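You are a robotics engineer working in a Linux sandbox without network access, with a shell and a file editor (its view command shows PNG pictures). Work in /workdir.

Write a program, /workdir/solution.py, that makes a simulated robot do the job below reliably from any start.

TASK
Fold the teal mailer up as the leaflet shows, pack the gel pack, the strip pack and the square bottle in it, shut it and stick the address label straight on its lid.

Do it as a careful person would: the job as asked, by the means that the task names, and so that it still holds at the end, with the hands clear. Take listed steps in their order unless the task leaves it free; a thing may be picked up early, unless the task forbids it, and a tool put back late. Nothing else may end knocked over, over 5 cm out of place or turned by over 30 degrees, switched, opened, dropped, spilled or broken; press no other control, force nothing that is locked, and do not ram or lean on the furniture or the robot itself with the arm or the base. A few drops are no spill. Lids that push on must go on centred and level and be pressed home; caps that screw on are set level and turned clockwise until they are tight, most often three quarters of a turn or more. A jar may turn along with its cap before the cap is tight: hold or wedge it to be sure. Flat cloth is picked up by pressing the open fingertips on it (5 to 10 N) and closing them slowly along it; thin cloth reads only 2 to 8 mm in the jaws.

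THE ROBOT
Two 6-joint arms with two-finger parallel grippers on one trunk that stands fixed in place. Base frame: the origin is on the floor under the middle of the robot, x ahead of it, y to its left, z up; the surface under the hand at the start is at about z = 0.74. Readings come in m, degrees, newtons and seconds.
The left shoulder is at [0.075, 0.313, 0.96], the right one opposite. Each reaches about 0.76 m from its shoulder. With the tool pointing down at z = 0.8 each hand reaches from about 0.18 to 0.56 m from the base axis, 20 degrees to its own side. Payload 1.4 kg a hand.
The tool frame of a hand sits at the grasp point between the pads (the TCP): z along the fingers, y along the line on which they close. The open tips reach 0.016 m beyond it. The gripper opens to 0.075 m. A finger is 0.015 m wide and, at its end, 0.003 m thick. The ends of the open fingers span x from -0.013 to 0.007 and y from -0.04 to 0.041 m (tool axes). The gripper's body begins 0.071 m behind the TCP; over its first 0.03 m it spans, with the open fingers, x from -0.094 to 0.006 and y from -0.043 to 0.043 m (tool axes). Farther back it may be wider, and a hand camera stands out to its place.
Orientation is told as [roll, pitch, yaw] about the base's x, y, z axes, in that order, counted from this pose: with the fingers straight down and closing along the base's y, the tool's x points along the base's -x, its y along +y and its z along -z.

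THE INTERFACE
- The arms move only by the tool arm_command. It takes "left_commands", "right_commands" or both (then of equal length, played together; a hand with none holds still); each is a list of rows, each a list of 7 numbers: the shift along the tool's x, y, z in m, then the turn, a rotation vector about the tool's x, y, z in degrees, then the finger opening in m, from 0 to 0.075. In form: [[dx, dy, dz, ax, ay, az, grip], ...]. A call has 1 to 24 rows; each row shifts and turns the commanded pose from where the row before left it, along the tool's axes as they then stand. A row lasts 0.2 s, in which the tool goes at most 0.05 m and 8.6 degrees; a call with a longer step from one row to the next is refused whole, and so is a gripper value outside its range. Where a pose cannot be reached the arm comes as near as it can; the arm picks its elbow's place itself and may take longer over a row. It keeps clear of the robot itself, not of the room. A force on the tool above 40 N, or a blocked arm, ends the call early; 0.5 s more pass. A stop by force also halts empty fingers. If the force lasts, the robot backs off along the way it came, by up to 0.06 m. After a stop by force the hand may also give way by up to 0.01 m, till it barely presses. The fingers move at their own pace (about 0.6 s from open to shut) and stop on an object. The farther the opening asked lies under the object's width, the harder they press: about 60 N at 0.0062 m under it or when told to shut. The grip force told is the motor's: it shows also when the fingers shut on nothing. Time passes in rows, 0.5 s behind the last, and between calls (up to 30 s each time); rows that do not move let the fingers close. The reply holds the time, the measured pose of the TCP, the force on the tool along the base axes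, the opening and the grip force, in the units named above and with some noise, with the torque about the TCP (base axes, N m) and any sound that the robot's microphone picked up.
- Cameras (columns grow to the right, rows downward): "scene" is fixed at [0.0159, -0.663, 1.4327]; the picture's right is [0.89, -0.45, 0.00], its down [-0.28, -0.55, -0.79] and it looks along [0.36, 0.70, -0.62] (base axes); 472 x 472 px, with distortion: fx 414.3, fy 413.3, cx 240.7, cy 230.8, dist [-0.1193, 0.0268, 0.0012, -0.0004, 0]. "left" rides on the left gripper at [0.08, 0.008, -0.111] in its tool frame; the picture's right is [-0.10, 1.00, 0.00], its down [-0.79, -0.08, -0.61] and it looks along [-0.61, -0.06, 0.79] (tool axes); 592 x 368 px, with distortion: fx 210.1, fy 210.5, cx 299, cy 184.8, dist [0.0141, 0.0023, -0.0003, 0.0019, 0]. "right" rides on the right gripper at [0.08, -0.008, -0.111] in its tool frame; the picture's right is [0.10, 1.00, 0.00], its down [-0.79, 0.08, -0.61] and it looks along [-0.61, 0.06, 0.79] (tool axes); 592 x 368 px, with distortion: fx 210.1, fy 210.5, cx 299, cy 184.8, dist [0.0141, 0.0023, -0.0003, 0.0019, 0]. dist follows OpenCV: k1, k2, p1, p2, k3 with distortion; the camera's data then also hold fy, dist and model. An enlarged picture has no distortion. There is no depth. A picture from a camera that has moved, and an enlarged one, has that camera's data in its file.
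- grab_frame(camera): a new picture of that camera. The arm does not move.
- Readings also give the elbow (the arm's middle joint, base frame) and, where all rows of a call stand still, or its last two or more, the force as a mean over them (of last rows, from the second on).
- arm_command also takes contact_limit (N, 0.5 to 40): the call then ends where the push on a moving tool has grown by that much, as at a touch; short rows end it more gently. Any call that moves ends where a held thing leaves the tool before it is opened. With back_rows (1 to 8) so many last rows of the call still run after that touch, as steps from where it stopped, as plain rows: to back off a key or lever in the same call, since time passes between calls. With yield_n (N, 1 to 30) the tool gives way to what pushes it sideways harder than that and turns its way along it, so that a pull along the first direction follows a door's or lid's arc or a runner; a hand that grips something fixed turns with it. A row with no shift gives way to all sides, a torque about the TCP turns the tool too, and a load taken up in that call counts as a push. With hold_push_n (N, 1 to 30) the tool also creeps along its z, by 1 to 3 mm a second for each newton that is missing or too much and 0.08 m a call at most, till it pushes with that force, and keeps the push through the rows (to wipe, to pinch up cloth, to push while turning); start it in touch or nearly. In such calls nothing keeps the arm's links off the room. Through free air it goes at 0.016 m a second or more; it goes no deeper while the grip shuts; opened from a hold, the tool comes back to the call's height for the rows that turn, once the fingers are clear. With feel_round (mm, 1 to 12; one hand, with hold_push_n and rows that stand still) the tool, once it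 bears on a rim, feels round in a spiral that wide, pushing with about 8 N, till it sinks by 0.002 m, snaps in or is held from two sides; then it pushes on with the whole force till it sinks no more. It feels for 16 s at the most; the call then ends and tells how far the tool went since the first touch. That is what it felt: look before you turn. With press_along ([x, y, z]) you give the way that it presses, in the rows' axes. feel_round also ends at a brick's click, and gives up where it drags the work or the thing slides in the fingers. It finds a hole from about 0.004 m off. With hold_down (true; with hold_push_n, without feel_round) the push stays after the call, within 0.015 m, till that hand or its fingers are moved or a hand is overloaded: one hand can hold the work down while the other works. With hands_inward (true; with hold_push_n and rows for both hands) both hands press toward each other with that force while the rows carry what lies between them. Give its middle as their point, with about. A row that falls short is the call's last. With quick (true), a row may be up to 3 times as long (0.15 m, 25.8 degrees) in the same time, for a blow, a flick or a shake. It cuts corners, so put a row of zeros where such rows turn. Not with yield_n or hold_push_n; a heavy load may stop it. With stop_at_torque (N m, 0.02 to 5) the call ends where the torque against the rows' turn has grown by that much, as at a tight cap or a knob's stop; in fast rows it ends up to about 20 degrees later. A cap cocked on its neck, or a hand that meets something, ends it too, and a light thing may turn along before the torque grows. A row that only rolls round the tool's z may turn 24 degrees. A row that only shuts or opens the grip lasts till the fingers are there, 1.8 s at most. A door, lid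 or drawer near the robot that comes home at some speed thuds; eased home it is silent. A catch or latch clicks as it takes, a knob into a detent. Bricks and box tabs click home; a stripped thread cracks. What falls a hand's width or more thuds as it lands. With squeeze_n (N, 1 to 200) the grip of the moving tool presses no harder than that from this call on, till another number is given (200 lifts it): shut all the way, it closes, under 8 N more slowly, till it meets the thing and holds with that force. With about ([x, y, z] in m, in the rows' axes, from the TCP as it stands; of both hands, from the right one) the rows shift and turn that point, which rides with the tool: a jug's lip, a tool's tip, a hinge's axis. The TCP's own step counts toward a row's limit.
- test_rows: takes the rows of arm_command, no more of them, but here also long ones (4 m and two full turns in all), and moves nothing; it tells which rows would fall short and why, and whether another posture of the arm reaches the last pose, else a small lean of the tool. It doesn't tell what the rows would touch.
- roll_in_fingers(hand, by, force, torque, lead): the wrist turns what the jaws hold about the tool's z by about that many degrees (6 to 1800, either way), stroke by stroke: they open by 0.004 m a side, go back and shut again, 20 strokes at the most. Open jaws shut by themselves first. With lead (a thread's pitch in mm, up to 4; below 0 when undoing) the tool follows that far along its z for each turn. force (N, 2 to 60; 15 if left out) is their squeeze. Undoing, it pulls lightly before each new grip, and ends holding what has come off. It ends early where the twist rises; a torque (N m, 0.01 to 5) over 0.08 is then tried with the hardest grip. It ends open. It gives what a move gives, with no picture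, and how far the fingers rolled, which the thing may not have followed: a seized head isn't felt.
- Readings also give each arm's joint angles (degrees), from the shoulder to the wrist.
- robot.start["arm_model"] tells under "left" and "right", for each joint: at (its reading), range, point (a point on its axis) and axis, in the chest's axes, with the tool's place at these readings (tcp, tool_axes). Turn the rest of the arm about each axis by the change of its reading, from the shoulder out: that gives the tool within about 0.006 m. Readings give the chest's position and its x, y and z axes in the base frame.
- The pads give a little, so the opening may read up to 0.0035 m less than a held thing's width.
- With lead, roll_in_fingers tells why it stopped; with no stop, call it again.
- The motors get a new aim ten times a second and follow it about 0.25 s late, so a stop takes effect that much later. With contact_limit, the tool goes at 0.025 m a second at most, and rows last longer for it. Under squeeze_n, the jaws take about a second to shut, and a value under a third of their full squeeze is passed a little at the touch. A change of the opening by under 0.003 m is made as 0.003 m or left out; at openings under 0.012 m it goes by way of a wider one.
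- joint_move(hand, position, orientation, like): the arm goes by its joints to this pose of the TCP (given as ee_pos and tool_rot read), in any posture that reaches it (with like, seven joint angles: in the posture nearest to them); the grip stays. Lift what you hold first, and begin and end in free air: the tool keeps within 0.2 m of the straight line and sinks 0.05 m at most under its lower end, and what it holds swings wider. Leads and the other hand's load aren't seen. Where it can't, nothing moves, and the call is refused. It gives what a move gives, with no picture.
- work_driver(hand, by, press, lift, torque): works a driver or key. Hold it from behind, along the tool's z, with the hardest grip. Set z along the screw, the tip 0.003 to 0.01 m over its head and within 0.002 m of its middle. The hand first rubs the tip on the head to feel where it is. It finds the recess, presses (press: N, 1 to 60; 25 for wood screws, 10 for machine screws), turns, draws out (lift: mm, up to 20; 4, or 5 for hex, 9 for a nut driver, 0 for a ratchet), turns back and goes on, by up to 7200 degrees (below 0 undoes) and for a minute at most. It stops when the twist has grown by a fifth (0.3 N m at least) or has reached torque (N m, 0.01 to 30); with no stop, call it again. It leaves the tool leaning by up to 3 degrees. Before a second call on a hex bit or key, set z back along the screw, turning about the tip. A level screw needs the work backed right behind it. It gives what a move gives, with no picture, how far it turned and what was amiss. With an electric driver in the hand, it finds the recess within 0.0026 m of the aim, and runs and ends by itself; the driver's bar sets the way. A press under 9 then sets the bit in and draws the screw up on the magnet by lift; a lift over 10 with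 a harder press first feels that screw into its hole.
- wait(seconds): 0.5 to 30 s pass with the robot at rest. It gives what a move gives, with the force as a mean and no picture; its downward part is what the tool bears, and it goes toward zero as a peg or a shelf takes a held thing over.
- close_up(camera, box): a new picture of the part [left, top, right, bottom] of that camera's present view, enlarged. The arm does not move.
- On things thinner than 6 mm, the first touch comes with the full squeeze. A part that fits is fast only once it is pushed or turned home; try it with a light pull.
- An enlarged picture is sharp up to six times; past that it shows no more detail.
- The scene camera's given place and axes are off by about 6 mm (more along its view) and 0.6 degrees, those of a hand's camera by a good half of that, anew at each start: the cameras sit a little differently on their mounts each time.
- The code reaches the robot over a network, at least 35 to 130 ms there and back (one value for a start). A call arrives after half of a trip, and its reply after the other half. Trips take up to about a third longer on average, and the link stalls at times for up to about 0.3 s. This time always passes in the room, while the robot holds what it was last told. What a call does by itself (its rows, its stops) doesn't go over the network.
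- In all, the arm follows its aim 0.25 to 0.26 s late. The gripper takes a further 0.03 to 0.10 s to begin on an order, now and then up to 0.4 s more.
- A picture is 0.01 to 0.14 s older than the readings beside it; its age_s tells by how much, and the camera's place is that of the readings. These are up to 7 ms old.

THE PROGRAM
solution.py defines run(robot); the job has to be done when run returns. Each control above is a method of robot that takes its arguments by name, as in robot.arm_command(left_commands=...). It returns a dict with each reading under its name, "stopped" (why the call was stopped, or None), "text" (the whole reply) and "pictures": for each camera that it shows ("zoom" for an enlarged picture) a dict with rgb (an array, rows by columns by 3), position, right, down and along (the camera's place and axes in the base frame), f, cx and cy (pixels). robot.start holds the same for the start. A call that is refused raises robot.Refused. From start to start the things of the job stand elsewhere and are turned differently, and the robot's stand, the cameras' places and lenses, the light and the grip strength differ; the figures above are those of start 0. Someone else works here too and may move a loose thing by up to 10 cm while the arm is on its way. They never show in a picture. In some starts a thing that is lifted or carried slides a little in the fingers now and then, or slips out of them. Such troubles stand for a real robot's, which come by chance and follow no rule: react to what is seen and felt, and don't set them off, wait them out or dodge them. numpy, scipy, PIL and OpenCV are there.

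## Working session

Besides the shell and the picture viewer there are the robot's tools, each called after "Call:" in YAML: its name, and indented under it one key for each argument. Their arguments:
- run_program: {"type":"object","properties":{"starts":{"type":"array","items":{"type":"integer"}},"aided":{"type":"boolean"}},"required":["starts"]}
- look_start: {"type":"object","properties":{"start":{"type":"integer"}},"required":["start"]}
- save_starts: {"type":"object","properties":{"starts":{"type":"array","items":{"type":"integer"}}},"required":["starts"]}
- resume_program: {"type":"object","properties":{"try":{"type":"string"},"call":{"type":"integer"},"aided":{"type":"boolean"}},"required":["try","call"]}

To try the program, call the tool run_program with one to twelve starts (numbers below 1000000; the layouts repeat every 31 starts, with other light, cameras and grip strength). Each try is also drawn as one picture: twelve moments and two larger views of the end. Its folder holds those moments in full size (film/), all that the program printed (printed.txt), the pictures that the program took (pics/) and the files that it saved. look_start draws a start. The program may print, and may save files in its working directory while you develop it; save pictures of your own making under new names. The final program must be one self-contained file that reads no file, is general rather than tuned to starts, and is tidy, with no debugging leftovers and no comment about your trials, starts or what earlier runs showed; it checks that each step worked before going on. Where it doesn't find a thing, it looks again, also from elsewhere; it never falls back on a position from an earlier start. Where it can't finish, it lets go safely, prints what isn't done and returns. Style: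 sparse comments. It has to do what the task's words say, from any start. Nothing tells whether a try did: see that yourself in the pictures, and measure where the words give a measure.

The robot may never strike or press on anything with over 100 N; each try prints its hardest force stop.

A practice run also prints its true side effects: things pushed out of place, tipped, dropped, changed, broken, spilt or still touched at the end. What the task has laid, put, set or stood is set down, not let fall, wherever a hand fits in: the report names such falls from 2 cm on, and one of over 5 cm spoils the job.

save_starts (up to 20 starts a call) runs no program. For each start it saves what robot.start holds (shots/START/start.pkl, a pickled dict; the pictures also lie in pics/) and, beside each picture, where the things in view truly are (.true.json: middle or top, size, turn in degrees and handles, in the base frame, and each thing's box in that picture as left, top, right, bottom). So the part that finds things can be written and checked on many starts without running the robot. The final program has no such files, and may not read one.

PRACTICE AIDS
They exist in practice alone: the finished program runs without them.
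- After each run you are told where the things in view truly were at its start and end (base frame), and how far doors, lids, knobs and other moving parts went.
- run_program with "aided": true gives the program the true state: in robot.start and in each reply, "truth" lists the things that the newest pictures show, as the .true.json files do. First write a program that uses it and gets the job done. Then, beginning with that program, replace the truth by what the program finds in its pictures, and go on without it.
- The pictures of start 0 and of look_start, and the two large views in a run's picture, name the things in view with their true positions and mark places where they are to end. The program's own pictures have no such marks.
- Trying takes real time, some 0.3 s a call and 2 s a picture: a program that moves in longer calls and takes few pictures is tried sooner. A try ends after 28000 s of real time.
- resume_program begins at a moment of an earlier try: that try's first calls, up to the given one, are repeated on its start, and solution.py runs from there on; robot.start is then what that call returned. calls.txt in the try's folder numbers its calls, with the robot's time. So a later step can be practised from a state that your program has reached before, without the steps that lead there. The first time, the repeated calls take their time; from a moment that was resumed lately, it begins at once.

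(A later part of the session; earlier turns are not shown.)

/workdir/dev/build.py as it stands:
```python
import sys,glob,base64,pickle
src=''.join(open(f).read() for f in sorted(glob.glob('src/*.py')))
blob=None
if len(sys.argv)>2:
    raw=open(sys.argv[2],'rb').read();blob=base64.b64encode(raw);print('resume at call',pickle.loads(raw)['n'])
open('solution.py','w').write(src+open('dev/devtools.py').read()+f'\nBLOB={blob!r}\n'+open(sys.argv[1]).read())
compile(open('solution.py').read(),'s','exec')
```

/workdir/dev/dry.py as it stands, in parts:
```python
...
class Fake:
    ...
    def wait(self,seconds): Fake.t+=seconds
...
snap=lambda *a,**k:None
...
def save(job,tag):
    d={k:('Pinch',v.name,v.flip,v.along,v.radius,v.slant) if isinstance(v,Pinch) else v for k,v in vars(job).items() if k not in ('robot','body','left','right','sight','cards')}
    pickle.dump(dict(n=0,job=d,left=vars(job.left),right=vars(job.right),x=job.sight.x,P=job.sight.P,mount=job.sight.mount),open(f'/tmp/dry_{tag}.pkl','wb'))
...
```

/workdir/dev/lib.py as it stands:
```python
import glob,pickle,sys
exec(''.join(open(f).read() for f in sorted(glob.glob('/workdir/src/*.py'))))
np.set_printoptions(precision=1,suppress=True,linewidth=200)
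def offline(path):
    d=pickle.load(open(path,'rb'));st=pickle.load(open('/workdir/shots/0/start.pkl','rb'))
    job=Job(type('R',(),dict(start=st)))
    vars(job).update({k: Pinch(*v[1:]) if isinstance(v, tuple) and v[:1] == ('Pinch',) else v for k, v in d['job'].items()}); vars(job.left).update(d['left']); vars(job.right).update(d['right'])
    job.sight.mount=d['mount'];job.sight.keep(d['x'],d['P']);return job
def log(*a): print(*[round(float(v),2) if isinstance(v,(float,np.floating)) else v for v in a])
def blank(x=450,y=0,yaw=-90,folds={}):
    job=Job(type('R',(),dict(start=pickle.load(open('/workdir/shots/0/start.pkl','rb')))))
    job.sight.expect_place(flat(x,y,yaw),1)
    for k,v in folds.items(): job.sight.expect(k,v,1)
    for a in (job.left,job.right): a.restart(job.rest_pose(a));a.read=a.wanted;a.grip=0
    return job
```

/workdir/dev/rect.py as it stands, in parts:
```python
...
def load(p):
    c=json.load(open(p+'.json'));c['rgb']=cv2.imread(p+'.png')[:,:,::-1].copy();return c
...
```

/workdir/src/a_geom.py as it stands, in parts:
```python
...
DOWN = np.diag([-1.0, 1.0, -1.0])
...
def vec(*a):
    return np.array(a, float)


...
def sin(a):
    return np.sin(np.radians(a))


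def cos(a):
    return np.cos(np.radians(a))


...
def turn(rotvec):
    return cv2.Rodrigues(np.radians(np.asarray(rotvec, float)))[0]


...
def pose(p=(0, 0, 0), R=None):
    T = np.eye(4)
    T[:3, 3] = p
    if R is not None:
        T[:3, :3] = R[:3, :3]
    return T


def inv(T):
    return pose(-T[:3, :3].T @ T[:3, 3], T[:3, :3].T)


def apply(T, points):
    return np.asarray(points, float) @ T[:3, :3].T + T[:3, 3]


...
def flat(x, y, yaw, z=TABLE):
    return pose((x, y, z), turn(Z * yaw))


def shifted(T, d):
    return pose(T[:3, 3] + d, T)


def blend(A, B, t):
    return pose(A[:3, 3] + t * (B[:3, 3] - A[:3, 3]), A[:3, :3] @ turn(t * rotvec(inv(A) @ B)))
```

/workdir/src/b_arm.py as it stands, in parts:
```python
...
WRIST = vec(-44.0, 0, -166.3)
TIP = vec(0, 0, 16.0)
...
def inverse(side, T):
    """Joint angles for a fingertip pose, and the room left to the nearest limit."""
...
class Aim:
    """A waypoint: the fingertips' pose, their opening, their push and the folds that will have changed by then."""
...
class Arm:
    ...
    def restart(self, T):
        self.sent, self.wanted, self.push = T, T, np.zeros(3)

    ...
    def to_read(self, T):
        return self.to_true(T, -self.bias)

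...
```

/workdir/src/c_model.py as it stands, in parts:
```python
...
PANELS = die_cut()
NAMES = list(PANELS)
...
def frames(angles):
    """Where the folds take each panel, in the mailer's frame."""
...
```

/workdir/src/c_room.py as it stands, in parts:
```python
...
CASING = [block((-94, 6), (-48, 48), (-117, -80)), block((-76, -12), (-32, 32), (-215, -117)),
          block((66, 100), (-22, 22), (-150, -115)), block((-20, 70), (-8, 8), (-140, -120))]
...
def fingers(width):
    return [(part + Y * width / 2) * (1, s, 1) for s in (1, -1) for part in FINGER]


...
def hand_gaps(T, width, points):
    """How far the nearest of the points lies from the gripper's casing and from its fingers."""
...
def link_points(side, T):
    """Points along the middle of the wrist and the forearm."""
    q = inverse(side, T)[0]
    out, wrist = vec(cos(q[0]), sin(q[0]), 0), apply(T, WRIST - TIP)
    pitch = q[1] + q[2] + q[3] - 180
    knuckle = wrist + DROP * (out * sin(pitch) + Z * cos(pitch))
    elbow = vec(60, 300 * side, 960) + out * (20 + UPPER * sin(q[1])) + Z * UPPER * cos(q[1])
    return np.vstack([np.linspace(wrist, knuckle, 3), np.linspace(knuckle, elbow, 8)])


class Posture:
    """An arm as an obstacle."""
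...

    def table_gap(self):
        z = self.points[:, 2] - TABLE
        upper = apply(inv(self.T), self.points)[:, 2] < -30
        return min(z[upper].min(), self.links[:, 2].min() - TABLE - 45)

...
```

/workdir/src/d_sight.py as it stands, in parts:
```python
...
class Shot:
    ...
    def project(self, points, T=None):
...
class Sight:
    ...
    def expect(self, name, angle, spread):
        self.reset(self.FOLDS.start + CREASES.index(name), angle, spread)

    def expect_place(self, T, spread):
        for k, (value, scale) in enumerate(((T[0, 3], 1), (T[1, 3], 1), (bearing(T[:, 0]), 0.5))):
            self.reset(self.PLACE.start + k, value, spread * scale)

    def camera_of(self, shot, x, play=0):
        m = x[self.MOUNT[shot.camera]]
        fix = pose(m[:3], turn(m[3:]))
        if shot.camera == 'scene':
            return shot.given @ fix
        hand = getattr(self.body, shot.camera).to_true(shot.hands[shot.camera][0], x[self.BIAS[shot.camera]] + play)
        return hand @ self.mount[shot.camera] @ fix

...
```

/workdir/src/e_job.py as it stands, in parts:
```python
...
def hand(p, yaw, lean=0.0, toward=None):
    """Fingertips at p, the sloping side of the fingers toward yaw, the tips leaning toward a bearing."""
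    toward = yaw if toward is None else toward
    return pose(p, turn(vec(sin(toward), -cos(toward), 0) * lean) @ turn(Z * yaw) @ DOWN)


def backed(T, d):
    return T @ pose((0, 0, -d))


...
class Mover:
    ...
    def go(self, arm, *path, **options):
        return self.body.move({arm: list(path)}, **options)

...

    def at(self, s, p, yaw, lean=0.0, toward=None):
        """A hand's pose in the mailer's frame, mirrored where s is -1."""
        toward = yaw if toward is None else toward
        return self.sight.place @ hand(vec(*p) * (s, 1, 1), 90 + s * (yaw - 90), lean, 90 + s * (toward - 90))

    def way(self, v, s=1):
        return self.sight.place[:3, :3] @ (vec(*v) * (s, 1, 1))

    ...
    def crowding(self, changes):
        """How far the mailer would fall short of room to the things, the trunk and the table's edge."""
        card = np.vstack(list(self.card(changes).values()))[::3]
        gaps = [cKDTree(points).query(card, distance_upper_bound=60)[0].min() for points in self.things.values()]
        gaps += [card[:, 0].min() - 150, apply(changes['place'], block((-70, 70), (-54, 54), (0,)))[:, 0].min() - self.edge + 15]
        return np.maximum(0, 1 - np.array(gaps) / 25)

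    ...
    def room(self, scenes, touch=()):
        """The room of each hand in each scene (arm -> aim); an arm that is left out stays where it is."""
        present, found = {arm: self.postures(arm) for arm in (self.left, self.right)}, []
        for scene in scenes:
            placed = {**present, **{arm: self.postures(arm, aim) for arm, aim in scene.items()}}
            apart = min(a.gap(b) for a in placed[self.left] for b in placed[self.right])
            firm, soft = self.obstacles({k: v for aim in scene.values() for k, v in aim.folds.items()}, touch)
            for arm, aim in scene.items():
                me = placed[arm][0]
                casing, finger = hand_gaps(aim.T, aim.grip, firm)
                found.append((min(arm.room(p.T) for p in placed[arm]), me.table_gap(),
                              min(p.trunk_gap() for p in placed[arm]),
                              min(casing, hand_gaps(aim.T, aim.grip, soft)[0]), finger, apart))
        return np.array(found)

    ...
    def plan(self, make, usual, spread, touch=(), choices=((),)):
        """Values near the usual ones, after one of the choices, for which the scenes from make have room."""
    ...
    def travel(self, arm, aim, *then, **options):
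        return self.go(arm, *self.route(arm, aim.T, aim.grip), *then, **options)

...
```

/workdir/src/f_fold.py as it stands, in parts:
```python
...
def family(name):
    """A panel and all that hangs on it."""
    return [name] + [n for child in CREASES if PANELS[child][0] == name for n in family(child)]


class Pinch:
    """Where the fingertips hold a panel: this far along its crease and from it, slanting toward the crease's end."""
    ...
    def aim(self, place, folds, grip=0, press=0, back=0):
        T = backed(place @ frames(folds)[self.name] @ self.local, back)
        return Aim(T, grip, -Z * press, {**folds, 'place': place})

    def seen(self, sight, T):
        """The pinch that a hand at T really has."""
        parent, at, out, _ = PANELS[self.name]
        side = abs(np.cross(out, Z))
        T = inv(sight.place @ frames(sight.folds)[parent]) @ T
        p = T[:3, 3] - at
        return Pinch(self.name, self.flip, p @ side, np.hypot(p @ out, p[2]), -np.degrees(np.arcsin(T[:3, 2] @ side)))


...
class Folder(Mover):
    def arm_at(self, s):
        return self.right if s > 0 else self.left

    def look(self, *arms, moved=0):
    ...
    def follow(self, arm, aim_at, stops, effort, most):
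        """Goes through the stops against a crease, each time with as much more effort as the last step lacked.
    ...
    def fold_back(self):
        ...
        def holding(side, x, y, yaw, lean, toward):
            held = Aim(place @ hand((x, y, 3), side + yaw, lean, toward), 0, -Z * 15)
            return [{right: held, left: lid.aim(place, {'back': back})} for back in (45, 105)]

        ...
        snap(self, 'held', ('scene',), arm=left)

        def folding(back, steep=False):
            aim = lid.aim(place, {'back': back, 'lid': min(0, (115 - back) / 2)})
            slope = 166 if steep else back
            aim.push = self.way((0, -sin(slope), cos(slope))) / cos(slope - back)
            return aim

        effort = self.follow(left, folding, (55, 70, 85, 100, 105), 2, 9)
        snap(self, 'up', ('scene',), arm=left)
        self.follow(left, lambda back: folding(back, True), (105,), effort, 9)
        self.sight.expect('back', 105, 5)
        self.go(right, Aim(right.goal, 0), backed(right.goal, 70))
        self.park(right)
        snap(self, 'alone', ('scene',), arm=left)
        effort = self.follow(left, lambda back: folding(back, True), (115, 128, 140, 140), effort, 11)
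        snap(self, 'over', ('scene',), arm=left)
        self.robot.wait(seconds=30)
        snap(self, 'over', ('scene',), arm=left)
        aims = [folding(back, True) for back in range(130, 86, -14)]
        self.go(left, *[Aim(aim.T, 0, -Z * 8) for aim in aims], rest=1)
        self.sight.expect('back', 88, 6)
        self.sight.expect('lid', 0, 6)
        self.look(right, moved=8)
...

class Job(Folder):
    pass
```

View /workdir/pics/m.png

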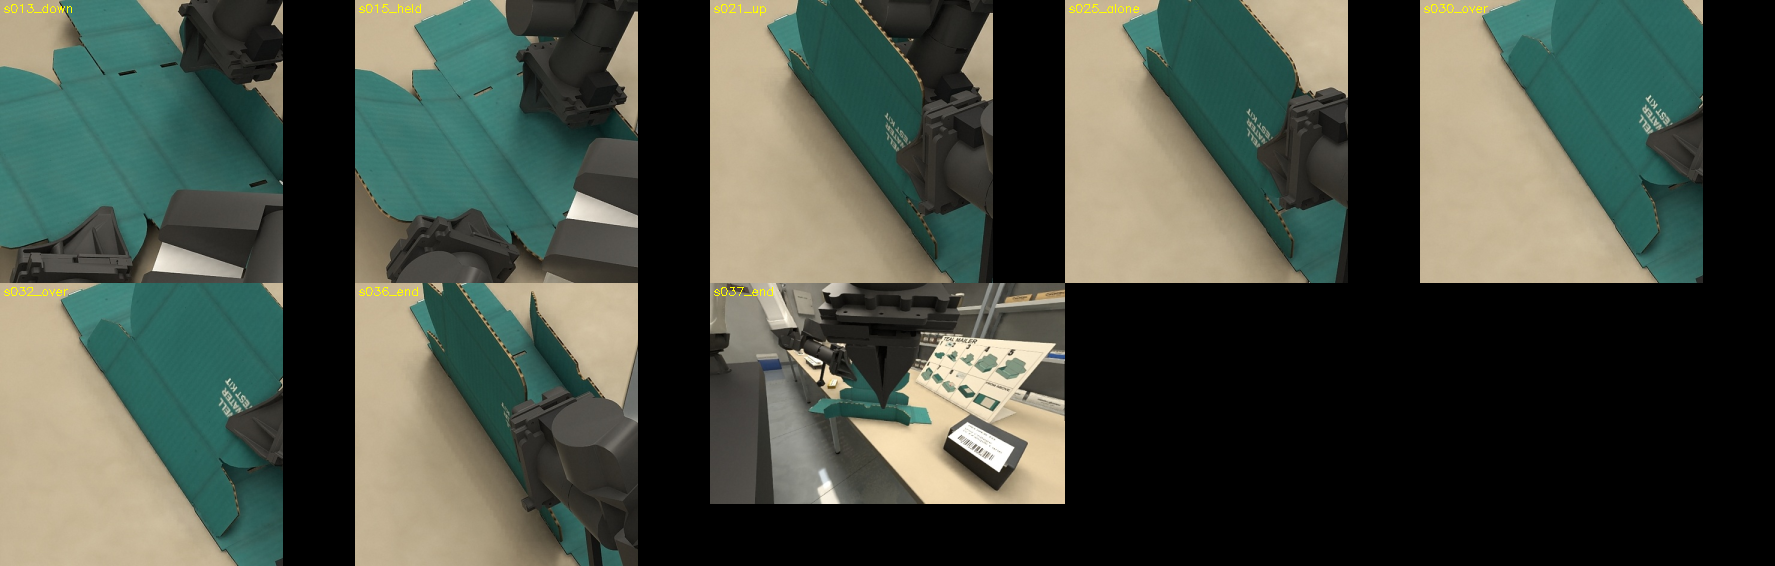

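```bash
cd /workdir; cat > /tmp/t.py <<'EOF'
exec(open('/workdir/dev/lib.py').read())
job=offline('runs/043_start6/state_front.pkl')
place=flat(459,-43,-45);B=inv(place)
lid=Pinch('lid',-1,-72,28,-68)
L=Posture(1,lid.aim(place,{'back':102}).T,0);R=Posture(-1,place@hand((41,-3,3),178,21,92),0)
print(apply(B,L.links).round());print(apply(B,R.links).round())
print(np.linalg.norm(L.links[:,None]-R.links,axis=2).min()-100)
for a,b in((L,R),(R,L)):print(hand_gaps(a.T,a.width,b.points),np.linalg.norm(a.points[:,None]-b.links,axis=2).min()-52)
print(inverse(-1,R.T),inverse(1,L.T))
card=job.card({'back':85,'lid':16,'place':flat(444,-45,-43)})
for n in('flap','lid',('wing',1)):print(n,np.linalg.norm(card[n][:,None]-R.links,axis=2).min(0).round())
EOF
python3 /tmp/t.py; ls runs/049_start6/film | head -20; grep -n "leant" -r runs/049_start6/*.txt | head -3 | cut -c1-300
```

```text
[[-225.   13.  192.]
 [-258.    7.  206.]
 [-292.    1.  220.]
 [-292.    1.  220.]
 [-305.   -1.  253.]
 [-319.   -3.  286.]
 [-332.   -6.  320.]
 [-345.   -8.  353.]
 [-358.  -10.  387.]
 [-371.  -12.  420.]
 [-384.  -15.  454.]]
[[  -1.  -67.  174.]
 [  -4.  -79.  209.]
 [  -7.  -92.  244.]
 [  -7.  -92.  244.]
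 [ -13. -117.  268.]
 [ -20. -143.  293.]
 [ -26. -169.  317.]
 [ -33. -195.  341.]
 [ -39. -220.  366.]
 [ -46. -246.  390.]
 [ -52. -272.  415.]]
138.53905806164624
(50.0, np.float64(21.978063279604456)) 57.395582190381134
(np.float64(19.913097247105213), np.float64(26.343426245310688)) 133.37229378668317
(array([ 30.9,  42.5, 104. ,  13.3,   5.7, 101.1]), np.float64(16.915474521004924)) (array([-35. ,  27.7, 144.4, -60.4,  -4.9, -14.8]), np.float64(27.55471777333696))
flap [ 90.  97. 114. 114. 146. 180. 214. 248. 282. 317. 352.]
lid [ 95. 117. 145. 145. 180. 215. 250. 285. 320. 355. 391.]
('wing', 1) [127. 147. 174. 174. 208. 243. 278. 313. 349. 384. 420.]
00_94s.png
01_108s.png
02_108s.png
03_117s.png
04_124s.png
05_124s.png
06_131s.png
07_131s.png
08_143s.png
09_177s.png
10_177s.png
11_181s.png
runs/049_start6/log.txt:9:[20]    ! arm_command  ['the right forearm leant on something, up to 8 N']
runs/049_start6/log.txt:12:[22]    ! arm_command  ['the right forearm leant on something, up to 8 N']
runs/049_start6/log.txt:14:[23]    ! arm_command  ['the right forearm leant on something, up to 7 N']
```

View /workdir/runs/049_start6/film.png

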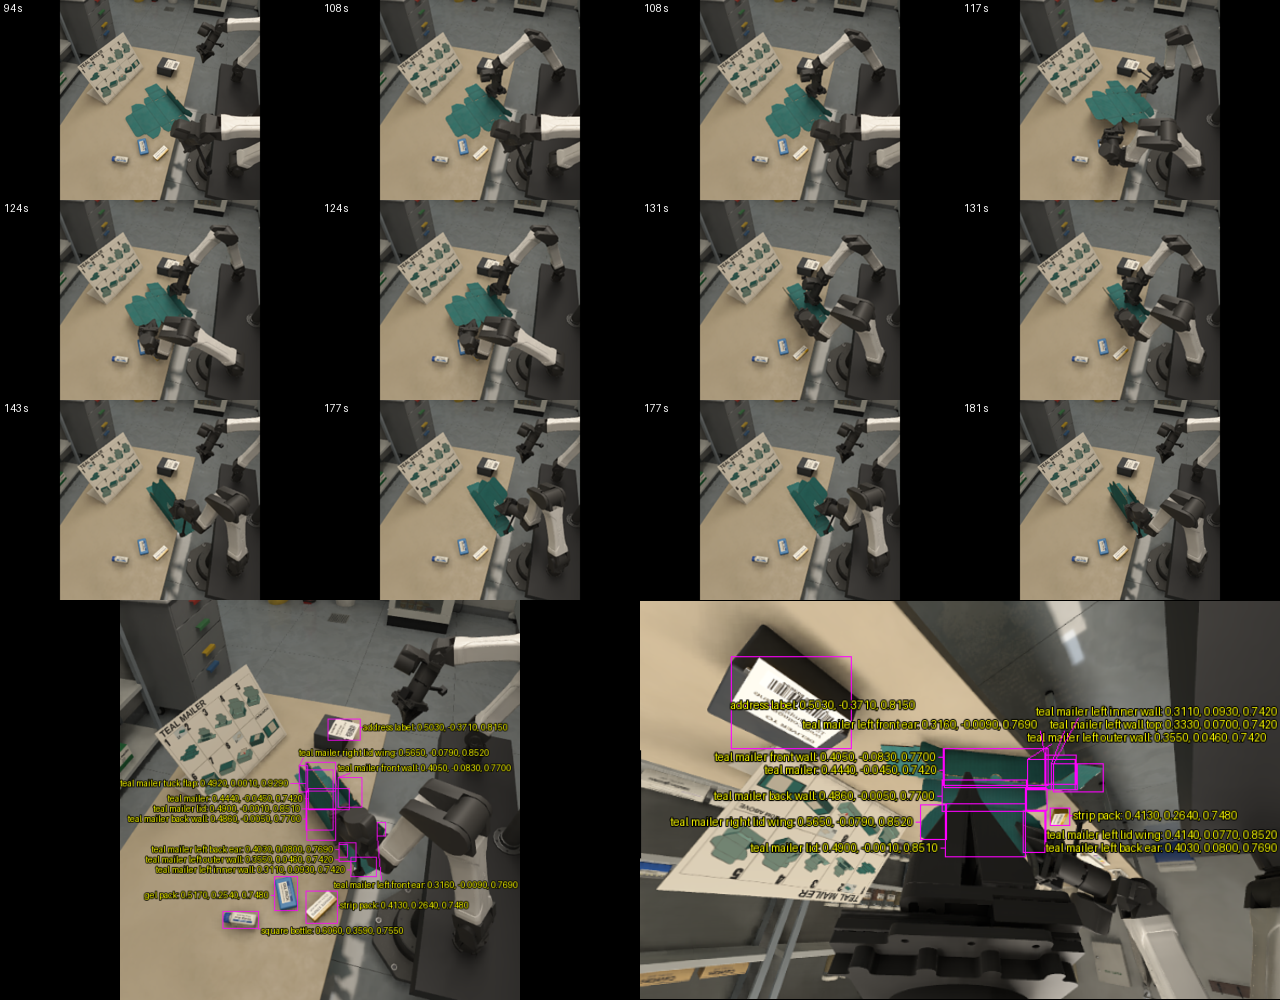

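```bash
cd /workdir; ls runs/049_start6/pics | head -30; cat > /tmp/t.py <<'EOF'
exec(open('/workdir/dev/lib.py').read())
import json
job=offline('runs/043_start6/state_front.pkl')
place=flat(459,-43,-45);B=inv(place)
fs=sorted(glob.glob('runs/049_start6/pics/*zoom*.png'))
print(fs)
out=[]
for f,back in ((fs[2],40),(fs[3],101)):
    d=json.load(open(f[:-4]+'.json'));im=cv2.imread(f);d['rgb']=im[...,::-1]
    sh=Shot('scene',d,job.body);sh.T=job.sight.camera_of(sh,job.sight.x)
    im=cv2.resize(cv2.convertScaleAbs(im,alpha=1.7),None,fx=1.7,fy=1.7)
    for T in (place@hand((41,-3,3),178,21,92),Pinch('lid',-1,-72,28,-68).aim(place,{'back':back}).T):
        for part in CASING+fingers(0):
            p=(sh.project(apply(T,part))*1.7).astype('i4')
            if len(part)==8 and any(part is c for c in CASING):
                for i in range(8):
                    for j in (1,2,4):
                        if i&j==0: cv2.line(im,tuple(map(int,p[i])),tuple(map(int,p[i|j])),(0,255,255),1)
            else: cv2.polylines(im,[cv2.convexHull(p)],True,(0,0,255),1)
    out.append(im)
cv2.imwrite('pics/m.png',np.hstack(out))
EOF
python3 /tmp/t.py
```

```text
055_right.json
055_right.png
061_zoom.json
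061_zoom.png
062_left.json
062_left.png
071_zoom.json
071_zoom.png
073_zoom.json
073_zoom.png
080_zoom.json
080_zoom.png
085_zoom.json
085_zoom.png
090_zoom.json
090_zoom.png
093_zoom.json
093_zoom.png
095_zoom.json
095_zoom.png
096_right.json
096_right.png
097_zoom.json
097_zoom.png
098_right.json
098_right.png
['runs/049_start6/pics/061_zoom.png', 'runs/049_start6/pics/071_zoom.png', 'runs/049_start6/pics/073_zoom.png', 'runs/049_start6/pics/080_zoom.png', 'runs/049_start6/pics/085_zoom.png', 'runs/049_start6/pics/090_zoom.png', 'runs/049_start6/pics/093_zoom.png', 'runs/049_start6/pics/095_zoom.png', 'runs/049_start6/pics/097_zoom.png']
```

View /workdir/pics/m.png

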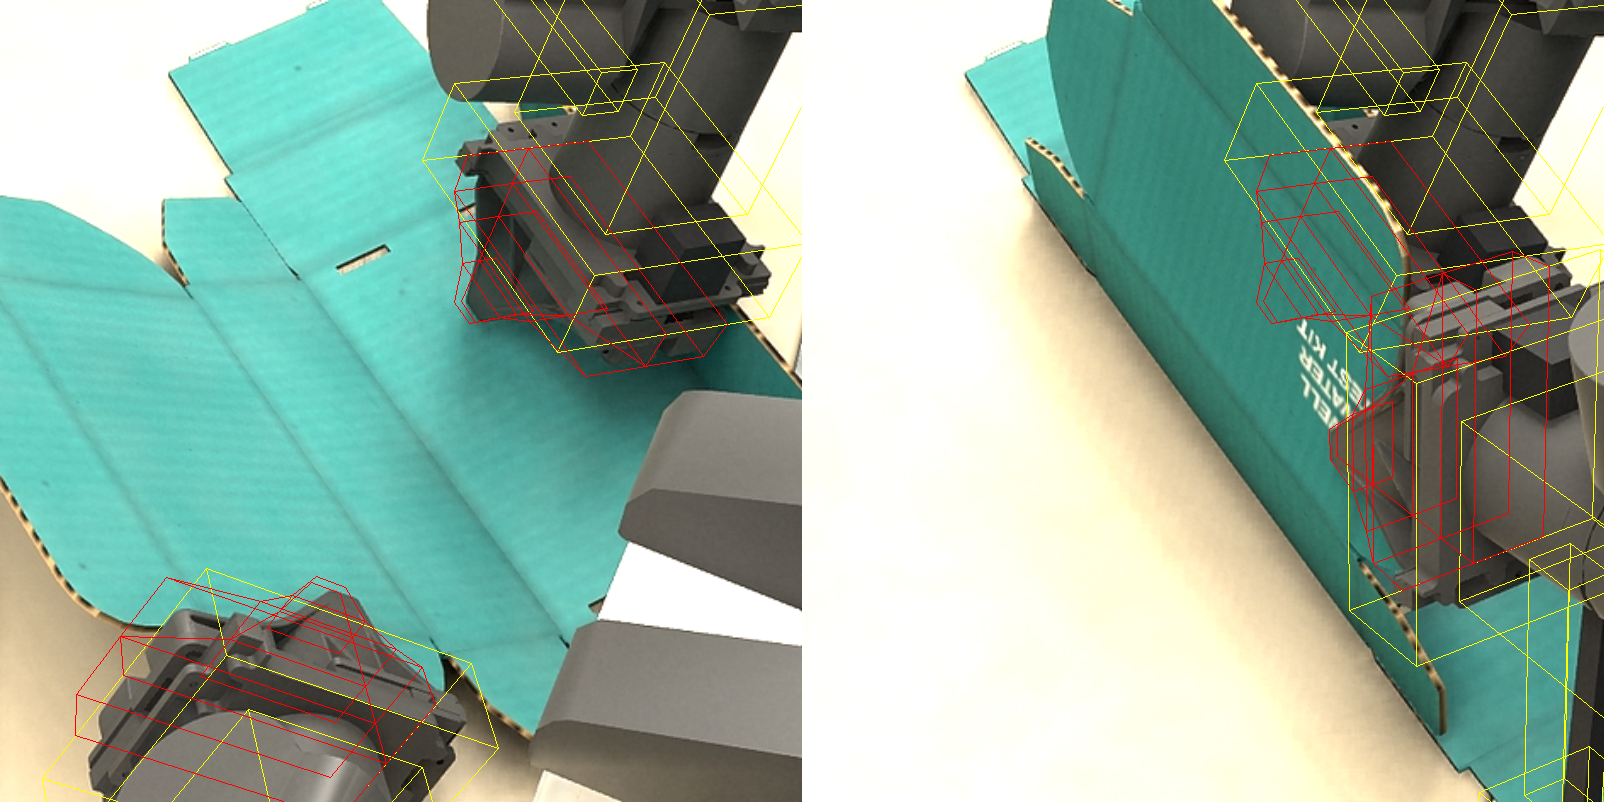

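```bash
cd /workdir; cat > /tmp/t.py <<'EOF'
exec(open('/workdir/dev/lib.py').read())
import json
def draw(im,sh,side,T,k):
    q=inverse(side,T)[0];R=turn(Z*q[0])@turn(Y*(q[1]+q[2]+q[3]-180));w=apply(T,WRIST-TIP)
    for d,c in ((35,(255,0,0)),(70,(0,255,0)),(95,(0,0,255)),(-40,(255,0,255))):
        p=w+np.array([(d,30*cos(a),30*sin(a)) for a in range(0,360,15)])@R.T
        cv2.polylines(im,[(sh.project(p)*k).astype('i4')],True,c,1)
    for p in link_points(side,T): cv2.circle(im,tuple(map(int,sh.project(p)*k)),3,(0,255,255),-1)
job=offline('runs/043_start6/state_front.pkl')
place=flat(459,-43,-45)
f='runs/049_start6/pics/073_zoom.png'
d=json.load(open(f[:-4]+'.json'));im=cv2.imread(f);d['rgb']=im[...,::-1]
sh=Shot('scene',d,job.body);sh.T=job.sight.camera_of(sh,job.sight.x)
im=cv2.resize(cv2.convertScaleAbs(im,alpha=1.7),None,fx=1.3,fy=1.3);draw(im,sh,-1,place@hand((41,-3,3),178,21,92),1.3)
out=[im[:400]]
for n in (6,1,14):
    st=pickle.load(open(f'shots/{n}/start.pkl','rb'));j=Job(type('R',(),dict(start=st)));sh=Shot('scene',st['pictures']['scene'],j.body)
    im=cv2.resize(cv2.convertScaleAbs(np.array(st['pictures']['scene']['rgb'])[...,::-1].copy(),alpha=1.7),None,fx=2.5,fy=2.5)
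    for a in (j.left,j.right): draw(im,sh,a.side,a.read,2.5)
    c=min((sh.project(apply(a.read,WRIST-TIP))*2.5 for a in (j.left,j.right)),key=lambda c:np.linalg.norm(c-590)).astype(int);c=np.clip(c,200,980)
    out.append(im[c[1]-200:c[1]+200,c[0]-200:c[0]+200])
cv2.imwrite('pics/m.png',np.hstack(out))
EOF
python3 /tmp/t.py
```

```text
(no output)
```

View /workdir/pics/m.png

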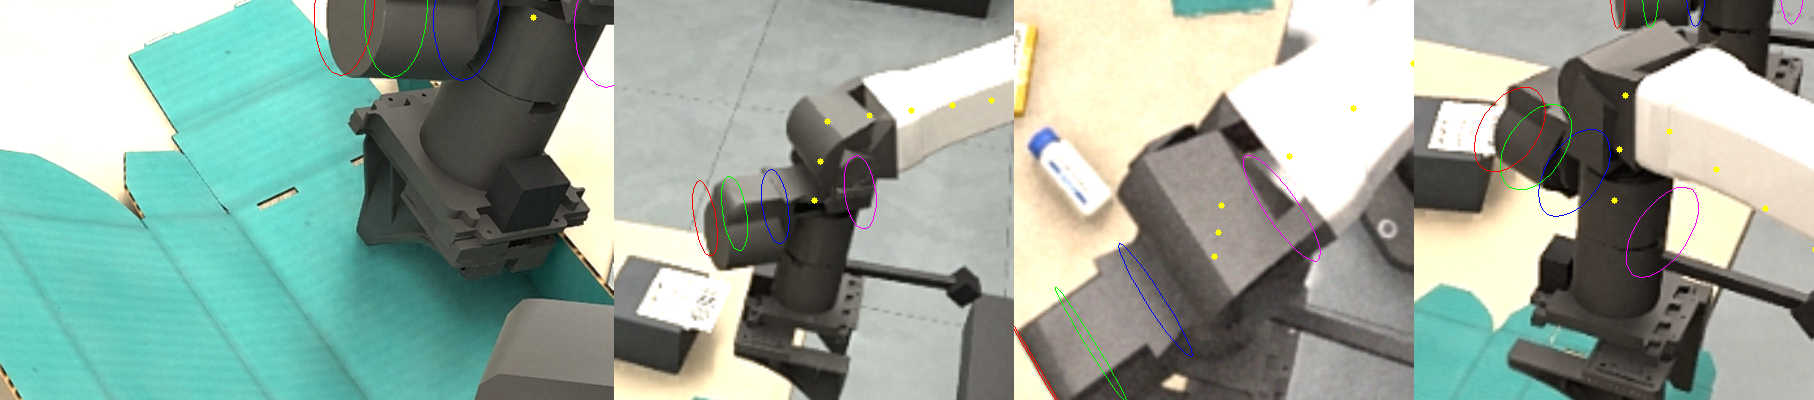

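```bash
cd /workdir; python3 - <<'EOF'
p='src/c_room.py'; s=open(p).read()
s=s.replace('''    """Points along the middle of the wrist and the forearm."""''','''    """Points along the middle of the wrist's motor, the wrist and the forearm."""''')
s=s.replace('''    return np.vstack([np.linspace(wrist, knuckle, 3), np.linspace(knuckle, elbow, 8)])''','''    motor = wrist + 65 * (out * cos(pitch) - Z * sin(pitch))
    return np.vstack([np.linspace(motor, wrist, 3), (wrist + knuckle) / 2, np.linspace(knuckle, elbow, 8)])''')
s=s.replace('''    def table_gap(self):''','''    def link_gap(self, points):
        return np.linalg.norm(self.links[:7, None] - points[::3], axis=2).min(initial=90) - 40

    def table_gap(self):''')
open(p,'w').write(s)
p='src/e_job.py'; s=open(p).read()
s=s.replace("min(casing, hand_gaps(aim.T, aim.grip, soft)[0]), finger, apart))","min(casing, hand_gaps(aim.T, aim.grip, soft)[0], me.link_gap(firm), me.link_gap(soft)),\n                              finger, apart))")
old=s[s.index("    def at(self, s, p"):s.index("    def way(")]
s=s.replace(old,'')
s=s.replace('''def backed(T, d):''','''def sided(s, T):
    """A hand's pose in the mailer's frame, mirrored where s is -1."""
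    return np.diag([s, 1, 1, 1]) @ T @ np.diag([1, s, 1, 1])


def backed(T, d):''')
open(p,'w').write(s)
p='src/f_fold.py'; s=open(p).read()
s=s.replace("for back in (45, 105)]","for back in (45, 95)]").replace("(55, 70, 85, 100, 105), 2, 9)","(58, 76, 92), 2, 9)").replace("(105,), effort, 9)","(92,), effort, 9)")
s=s.replace("self.sight.expect('back', 105, 5)","self.sight.expect('back', 90, 5)").replace("(115, 128, 140, 140)","(108, 124, 140, 146)").replace("slope = 166 if steep","slope = max(160, back + 20) if steep")
s=s.replace('''

class Job(Folder):''','''
    def holding(self, place, press=12, lift=0):
        """The hand on the lid leans it back, out of the way, and presses the mailer on the table."""
        return self.grip.aim(shifted(place, Z * lift), {'back': 88, 'lid': -25}, press=press)

    def ear_aim(self, place, s, t, angle, yaw, lean, toward):
        name = ('back ear' if t > 0 else 'front ear', s)
        spoke, ahead = (vec(cos(a), -t * sin(a), 0) for a in (angle, angle + 90))
        p = vec(95, t * 55, 27) + 35 * spoke - 7 * ahead
        if t < 0:
            p[1] -= np.interp(angle, (100, 170), (0, 18))
        push = place[:3, :3] @ (ahead * (s, 1, 1))
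        return Aim(place @ sided(s, hand(p, yaw, lean, toward)), 0, push, {name: max(0, angle)})

    def ear_scenes(self, place, s, t, *stance):
        aims = [self.ear_aim(place, s, t, angle, *stance) for angle in (-45, 30, 100, 168)]
        return [{self.arm_at(s): aim} for aim in [Aim(backed(aims[0].T, 45), 0)] + aims]

    def fold_ear(self, s, t):
        arm, place = self.arm_at(s), self.sight.place
        wall = 'back' if t > 0 else 'front'
        name = wall + ' ear', s

        def sweeping(*stance):
            return self.ear_scenes(place, s, t, *stance)

        stance = self.plan(sweeping, self.EAR_STANCES[t], (50, 14, 40), (name, wall))
        scenes = sweeping(*stance)
        self.travel(arm, scenes[0][arm], Aim(scenes[1][arm].T, 0))
        snap(self, 'ear', (arm.name,), arm=arm)
        effort = self.follow(arm, lambda angle: self.ear_aim(place, s, t, angle, *stance), range(-10, 171, 30), 0.5, 7)
        snap(self, 'ear', ('scene', arm.name), arm=arm)
        self.robot.wait(seconds=10)
        back = [self.ear_aim(place, s, t, angle, *stance).T for angle in (140, 110, 80)]
        self.go(arm, *back, backed(back[-1], 50))
        self.sight.expect(name, 80, 10)
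        snap(self, 'ear', (arm.name,), arm=arm)

    EAR_STANCES = {-1: (60, 20, 110), 1: (40, 40, 140)}

    # The inner fingertip's x and z, the hand's roll and opening, and the folds of the outer wall and the rest.
    ROLL = np.array([(238, 14, 48, 0, 0, 0), (200, 8, 48, 0, 8, 4), (184, 22, 46, 0, 16, 12), (160, 46, 40, 0, 35, 25),
                     (130, 68, 30, 40, 58, 25), (100, 74, 24, 62, 88, 10), (76, 73, 22, 62, 90, 60),
                     (52, 68, 20, 62, 90, 85), (56, 50, 12, 53, 90, 110), (66, 33, 4, 39, 90, 140),
                     (79, 24, 0, 24, 90, 162), (83, 22, 0, 20, 90, 170)], float)

    def side_aim(self, place, s, stage, y, pitch):
        x, z, roll, grip, outer, rest = (np.interp(stage, 10 * np.arange(len(self.ROLL)), c) for c in self.ROLL.T)
        R = turn(Y * roll) @ turn(X * pitch) @ turn(Z * 90) @ DOWN
        T = place @ sided(s, pose(vec(x, y, z) + turn(Y * roll) @ X * grip / 2, R))
        push = vec(-s, 0, 0) if stage < 65 else vec(-s / 2, 0, -1) if stage < 75 else -Z
        return Aim(T, grip, place[:3, :3] @ push, {('outer', s): outer, ('top', s): rest / 2, ('inner', s): rest / 2})

    def side_scenes(self, place, s, *stance):
        return [{self.arm_at(s): self.side_aim(place, s, stage, *stance)} for stage in (0, 40, 70, 110)]

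    def roll_side(self, s):
        arm, holder, place = self.arm_at(s), self.arm_at(-s), self.sight.place

        def rolling(*stance):
            return self.side_scenes(place, s, *stance)

        def aim_at(stage):
            return self.side_aim(place, s, stage, *stance)

        stance = self.plan(rolling, (0, 20), (10, 15), family(('outer', s)) + [('front ear', s), ('back ear', s)])
        self.travel(arm, Aim(shifted(aim_at(0).T, Z * 30), 0), aim_at(0).T)
        self.go(holder, self.holding(place, 0, 40), rest=1)
        snap(self, 'lifted', ('scene', arm.name), arm=arm)
        self.go(arm, aim_at(10).T, speed=80)
        self.go(holder, self.holding(place, 0), self.holding(place))
        snap(self, 'under', (arm.name,), arm=arm)
        effort = 1
        for stage in range(20, 111, 10):
            effort = self.follow(arm, aim_at, (stage,), effort, 8)
            snap(self, f'roll{stage}', (arm.name,))
        self.go(arm, Aim(shifted(arm.goal, self.way((2, 0, 0), s)), 0), rest=4)
        snap(self, 'shut', ('scene', arm.name), arm=arm)
        self.go(arm, Aim(arm.goal, 45), rest=4)
        snap(self, 'open', ('scene', arm.name), arm=arm)

    def fold_side(self, s):
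        arm, holder, start = self.arm_at(s), self.arm_at(-s), self.sight.place

        def working(*there):
            place = flat(*there)
            scenes = self.side_scenes(place, s, 0, 20)[::3] + self.ear_scenes(place, s, 1, *self.EAR_STANCES[1])[1::3]
            return [{**scene, holder: self.holding(place)} for scene in scenes]

        place = flat(*self.plan(working, (self.edge + 85, -30 * s, -90 + 10 * s), (50, 90, 30), NAMES))
        self.go(holder, *[self.holding(blend(start, place, t), 1) for t in np.linspace(0, 1, 6)], self.holding(place), rest=1)
        self.sight.expect_place(place, 8)
        self.sight.expect('lid', -25, 6)
        self.look(arm)
        self.grip = self.grip.seen(self.sight, holder.at)
        for t in (-1, 1):
            self.fold_ear(s, t)
        save(self, f'ears{s}')
        self.roll_side(s)


class Job(Folder):''')
s=s.replace('''        parent, at, out, _ = PANELS[self.name]
        side = abs(np.cross(out, Z))
        T = inv(sight.place @ frames(sight.folds)[parent]) @ T''','''        parent, at, out, _ = PANELS[self.name]
        side = abs(np.cross(out, Z))
        T = inv(sight.place @ frames(sight.folds)[parent]) @ T''')
open(p,'w').write(s)
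EOF
cat > exp/e31.py <<'EOF'
def experiment(job):
    job.fold_side(1); save(job, 'right')
EOF
python3 dev/dry.py exp/e31.py runs/049_start6/state_back.pkl -v
```

```text
plan working [479.  -3. -73.] [ 23.  27. 206. -16.   6.  50.] 13.24
robot time 0 cpu 2.4Traceback (most recent call last):
  File "/workdir/dev/dry.py", line 40, in <module>
    try: experiment(job)
         ~~~~~~~~~~^^^^^
  File "<string>", line 2, in experiment
  File "<string>", line 1187, in fold_side
  File "<string>", line 868, in plan
Failure: the hands have no room
```

```bash
cd /workdir; cat > /tmp/t.py <<'EOF'
exec(open('/workdir/dev/lib.py').read())
job=offline('runs/049_start6/state_back.pkl');job.things={}
job.sight.expect('lid',-25,1);job.sight.expect('back',88,1)
for there in ((440,-30,-60),(440,-30,-80),(440,-30,-100),(340,-30,-80)):
    place=flat(*there);job.sight.expect_place(place,1);h=job.holding(place);job.left.restart(job.left.to_read(h.T));job.left.grip=0
    print(there,job.room([{job.left:h}],NAMES).round())
    for t in (-1,1):
        wall='back' if t>0 else 'front'
        def ear(base,*st): return job.ear_scenes(place,1,t,base+st[0],*st[1:])
        for base in (0,90,-90):
            try: job.plan(ear,(0,*job.EAR_STANCES[t][1:]),(45,18,60),((wall+' ear',1),wall),((base,),))
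            except Failure: pass
    def side(*st): return job.side_scenes(place,1,*st)
    try: v=job.plan(side,(0,20),(10,20),family(('outer',1))+[('front ear',1),('back ear',1)]);print(job.room(side(*v),family(('outer',1))+[('front ear',1),('back ear',1)]).round())
    except Failure: pass
EOF
python3 /tmp/t.py
```

```text
(440, -30, -60) [[ 36.  31. 144.  -1.  50.  50.]]
plan ear [  0.   0.  20. 110.] [ 40.  58. 167.  50.  50.  50.] 0.0
plan ear [ 90.   0.  20. 110.] [ 59.  65. 143.  30.  20.  50.] 0.0
plan ear [-90.  43.  36. 167.] [  6.  23. 178.  33.  50.  50.] 0.0
plan ear [  0.   0.  40. 140.] [ 37.  18. 263.  13.  13.  50.] 0.0
plan ear [ 90. -24.  51. 126.] [ 44.  41. 203.   5.   4.  50.] 0.33
plan ear [-90.  45.  41. 160.] [  2.  12. 261.  -1.   2.  50.] 2.12
plan side [-4. 28.] [  6.  24. 184.  22.  26.  50.] 0.0
[[  6.  24. 285.  50.  50.  50.]
 [ 50.  71. 231.  22.  57.  50.]
 [ 63.  75. 193.  50.  34.  50.]
 [ 71.  59. 184.  23.  26.  50.]]
(440, -30, -80) [[ 22.  31. 239.  -1.  50.  50.]]
plan ear [  0.   0.  20. 110.] [ 14.  58. 113.  50.  50.  50.] 0.0
plan ear [ 90.   0.  20. 110.] [48. 65. 77. 30. 20. 50.] 0.0
plan ear [-90. -44.  26.  58.] [ 6. 41. 70. 11. 50. 50.] 0.01
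plan ear [  0.   0.  40. 140.] [ 19.  18. 221.  13.  13.  50.] 0.0
plan ear [ 90. -24.  51. 126.] [ 49.  41. 148.   5.   4.  50.] 0.33
plan ear [-90. -45.  39. 138.] [ -8.  50. 187.   2.  -2.  50.] 20.21
plan side [ 0. 20.] [ 36.  27. 151.  20.   5.  50.] 0.0
[[ 36.  27. 188.  50.  50.  50.]
 [ 57.  74. 171.  25.  40.  50.]
 [ 68.  78. 159.  30.  19.  50.]
 [ 66.  62. 151.  20.   5.  50.]]
(440, -30, -100) [[-48.  31. 270.  -1.  50.  50.]]
plan ear [  0.  17.  19. 126.] [ 6. 59. 72. 50. 50. 50.] 0.0
plan ear [ 90.   0.  20. 110.] [42. 65. 31. 30. 20. 50.] 0.0
plan ear [-90. -19.  22.  90.] [ 6. 48. 31. 50. 50. 50.] 0.0
plan ear [  0.   9.  42. 140.] [  6.  20. 147.  12.  11.  50.] 0.0
plan ear [ 90. -24.  51. 126.] [ 32.  41. 107.   5.   4.  50.] 0.33
plan ear [-90. -44.  52. 165.] [  6.  40. 160.  10.   7.  50.] 0.04
plan side [ 0. 20.] [39. 27. 78. 20.  5. 50.] 0.0
[[ 39.  27.  78.  50.  50.  50.]
 [ 45.  74. 102.  25.  40.  50.]
 [ 56.  78. 117.  30.  19.  50.]
 [ 65.  62. 116.  20.   5.  50.]]
(340, -30, -80) [[ 23.  31. 140.  -1.  50.  50.]]
plan ear [  0.   3.  18. 113.] [ 8. 60. 20. 50. 50. 50.] 0.0
plan ear [ 90.  -3.  12. 127.] [36. 68. 15. 17.  4. 50.] 0.07
plan ear [-90. -44.   2.  56.] [ 9. 70.  7. 25. 50. 50.] 0.73
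plan ear [  0.   0.  40. 140.] [ 15.  18. 124.  13.  13.  50.] 0.0
plan ear [ 90. -24.  51. 126.] [24. 41. 48.  5.  4. 50.] 0.33
plan ear [-90. -45.  38. 138.] [-4. 51. 89.  3. -2. 50.] 10.84
plan side [ 0. 20.] [36. 27. 52. 20.  5. 50.] 0.0
[[36. 27. 88. 50. 50. 50.]
 [43. 74. 74. 25. 40. 50.]
 [45. 78. 64. 30. 19. 50.]
 [49. 62. 52. 20.  5. 50.]]
```

```bash
cd /workdir; sed -i "s/EAR_STANCES = {-1: (60, 20, 110), 1: (40, 40, 140)}/EAR_STANCES = {-1: (10, 18, 110), 1: (5, 40, 140)}/; s/-90 + 10 \* s), (50, 90, 30)/-90 + 20 * s), (50, 90, 25)/; s/self.side_scenes(place, s, 0, 20)/self.side_scenes(place, s, 0, 25)/; s/self.plan(rolling, (0, 20)/self.plan(rolling, (0, 25)/" src/f_fold.py; python3 dev/dry.py exp/e31.py runs/049_start6/state_back.pkl -v | cut -c1-100 | awk 'NR<8 || /plan|time|Err|Fail/';  python3 dev/build.py exp/e31.py runs/049_start6/state_back.pkl
```

```text
plan working [450.   8. -68.] [ 25.  20. 181. -10.  15.  50.] 10.91
robot time 0 cpu 2.3
resume at call 79Traceback (most recent call last):
  File "/workdir/dev/dry.py", line 40, in <module>
    try: experiment(job)
         ~~~~~~~~~~^^^^^
  File "<string>", line 2, in experiment
  File "<string>", line 1187, in fold_side
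  File "<string>", line 868, in plan
Failure: the hands have no room
```

```bash
cd /workdir; cat > /tmp/t.py <<'EOF'
exec(open('/workdir/dev/lib.py').read())
job=offline('runs/049_start6/state_back.pkl')
place=flat(450,8,-68);s=1
scenes = job.side_scenes(place, s, 0, 25)[::3] + job.ear_scenes(place, s, 1, *job.EAR_STANCES[1])[1::3]
print(job.room([{**sc,job.left:job.holding(place)} for sc in scenes],NAMES).round())
EOF
python3 /tmp/t.py
```

```text
[[ 34.  25. 258. -10.  14.  50.]
 [ 25.  31. 194.  -1.  50.  50.]
 [ 69.  60. 180.  24.  50.  50.]
 [ 25.  31. 194.  -1.  50.  50.]
 [ 38.  20. 318.  11.  50.  50.]
 [ 25.  31. 194.  -1.  50.  50.]
 [ 32.  20. 259.  12.  50.  50.]
 [ 25.  31. 194.  -1.  50.  50.]]
```

```bash
cd /workdir; python3 - <<'EOF'
p='src/f_fold.py'; s=open(p).read()
s=s.replace("(238, 14, 48, 0, 0, 0), (200, 8, 48, 0, 8, 4), (184, 22, 46, 0, 16, 12), (160, 46, 40, 0, 35, 25),","(232, 12, 34, 0, 0, 0), (198, 9, 36, 0, 8, 4), (184, 26, 36, 0, 16, 12), (160, 48, 34, 0, 35, 25),")
open(p,'w').write(s)
EOF
python3 dev/dry.py exp/e31.py runs/049_start6/state_back.pkl -v | cut -c1-100 | awk 'NR<4 || /plan|time|Err|Fail/';  python3 dev/build.py exp/e31.py runs/049_start6/state_back.pkl
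```

```text
plan working [479.  -7. -65.] [ 21.  20. 205.  -9.  18.  50.] 8.57
robot time 0 cpu 2.2
resume at call 79Traceback (most recent call last):
  File "/workdir/dev/dry.py", line 40, in <module>
    try: experiment(job)
         ~~~~~~~~~~^^^^^
  File "<string>", line 2, in experiment
  File "<string>", line 1187, in fold_side
  File "<string>", line 868, in plan
Failure: the hands have no room
```

```bash
cd /workdir; cat > /tmp/t.py <<'EOF'
exec(open('/workdir/dev/lib.py').read())
job=offline('runs/049_start6/state_back.pkl')
place=flat(450,8,-68);s=1
a=job.side_aim(place,1,0,0,25);me=Posture(-1,a.T,0)
for n,p in {**job.card(job.holding(place).folds),**job.things}.items():
    g=min(hand_gaps(a.T,0,p)[0],me.link_gap(p))
    if g<30: print(n,hand_gaps(a.T,0,p),me.link_gap(p))
print(apply(inv(place),me.points[:27*4]).min(0),job.crowding(job.holding(place).folds))
EOF
python3 /tmp/t.py
```

```text
feeder (np.float64(-1.7465952750684437), np.float64(24.557547110525892)) 49.13738432876259
[ 231.3 -154.    14.1] [0.  0.8 0.  0.  0.  0. ]
```

```bash
cd /workdir; sed -i "s/R = turn(Y \* roll) @ turn(X \* pitch) @/R = turn(Y * roll) @ turn(X * pitch * min(1, stage \/ 40)) @/" src/f_fold.py
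python3 dev/dry.py exp/e31.py runs/049_start6/state_back.pkl -v | cut -c1-100 | awk 'NR<4 || /plan|time|Err|Fail/';  python3 dev/build.py exp/e31.py runs/049_start6/state_back.pkl
```

```text
plan working [433.  32. -78.] [ 17.  20. 139.  -1.  31.  50.] 8.38
   move 1188 ['left'] [ 19.  31. 145.  -1.  50.  50.]
plan sweeping [ 10.  18. 110.] [ 17.  62. 121.  50.  50.  50.] 0.0
plan sweeping [  4.  38. 147.] [ 17.  20. 231.  12.   9.  50.] 0.0
plan rolling [ 0. 25.] [ 26.  39. 139.  11.  26.  50.] 0.01
robot time 73 cpu 3.4
resume at call 79
```

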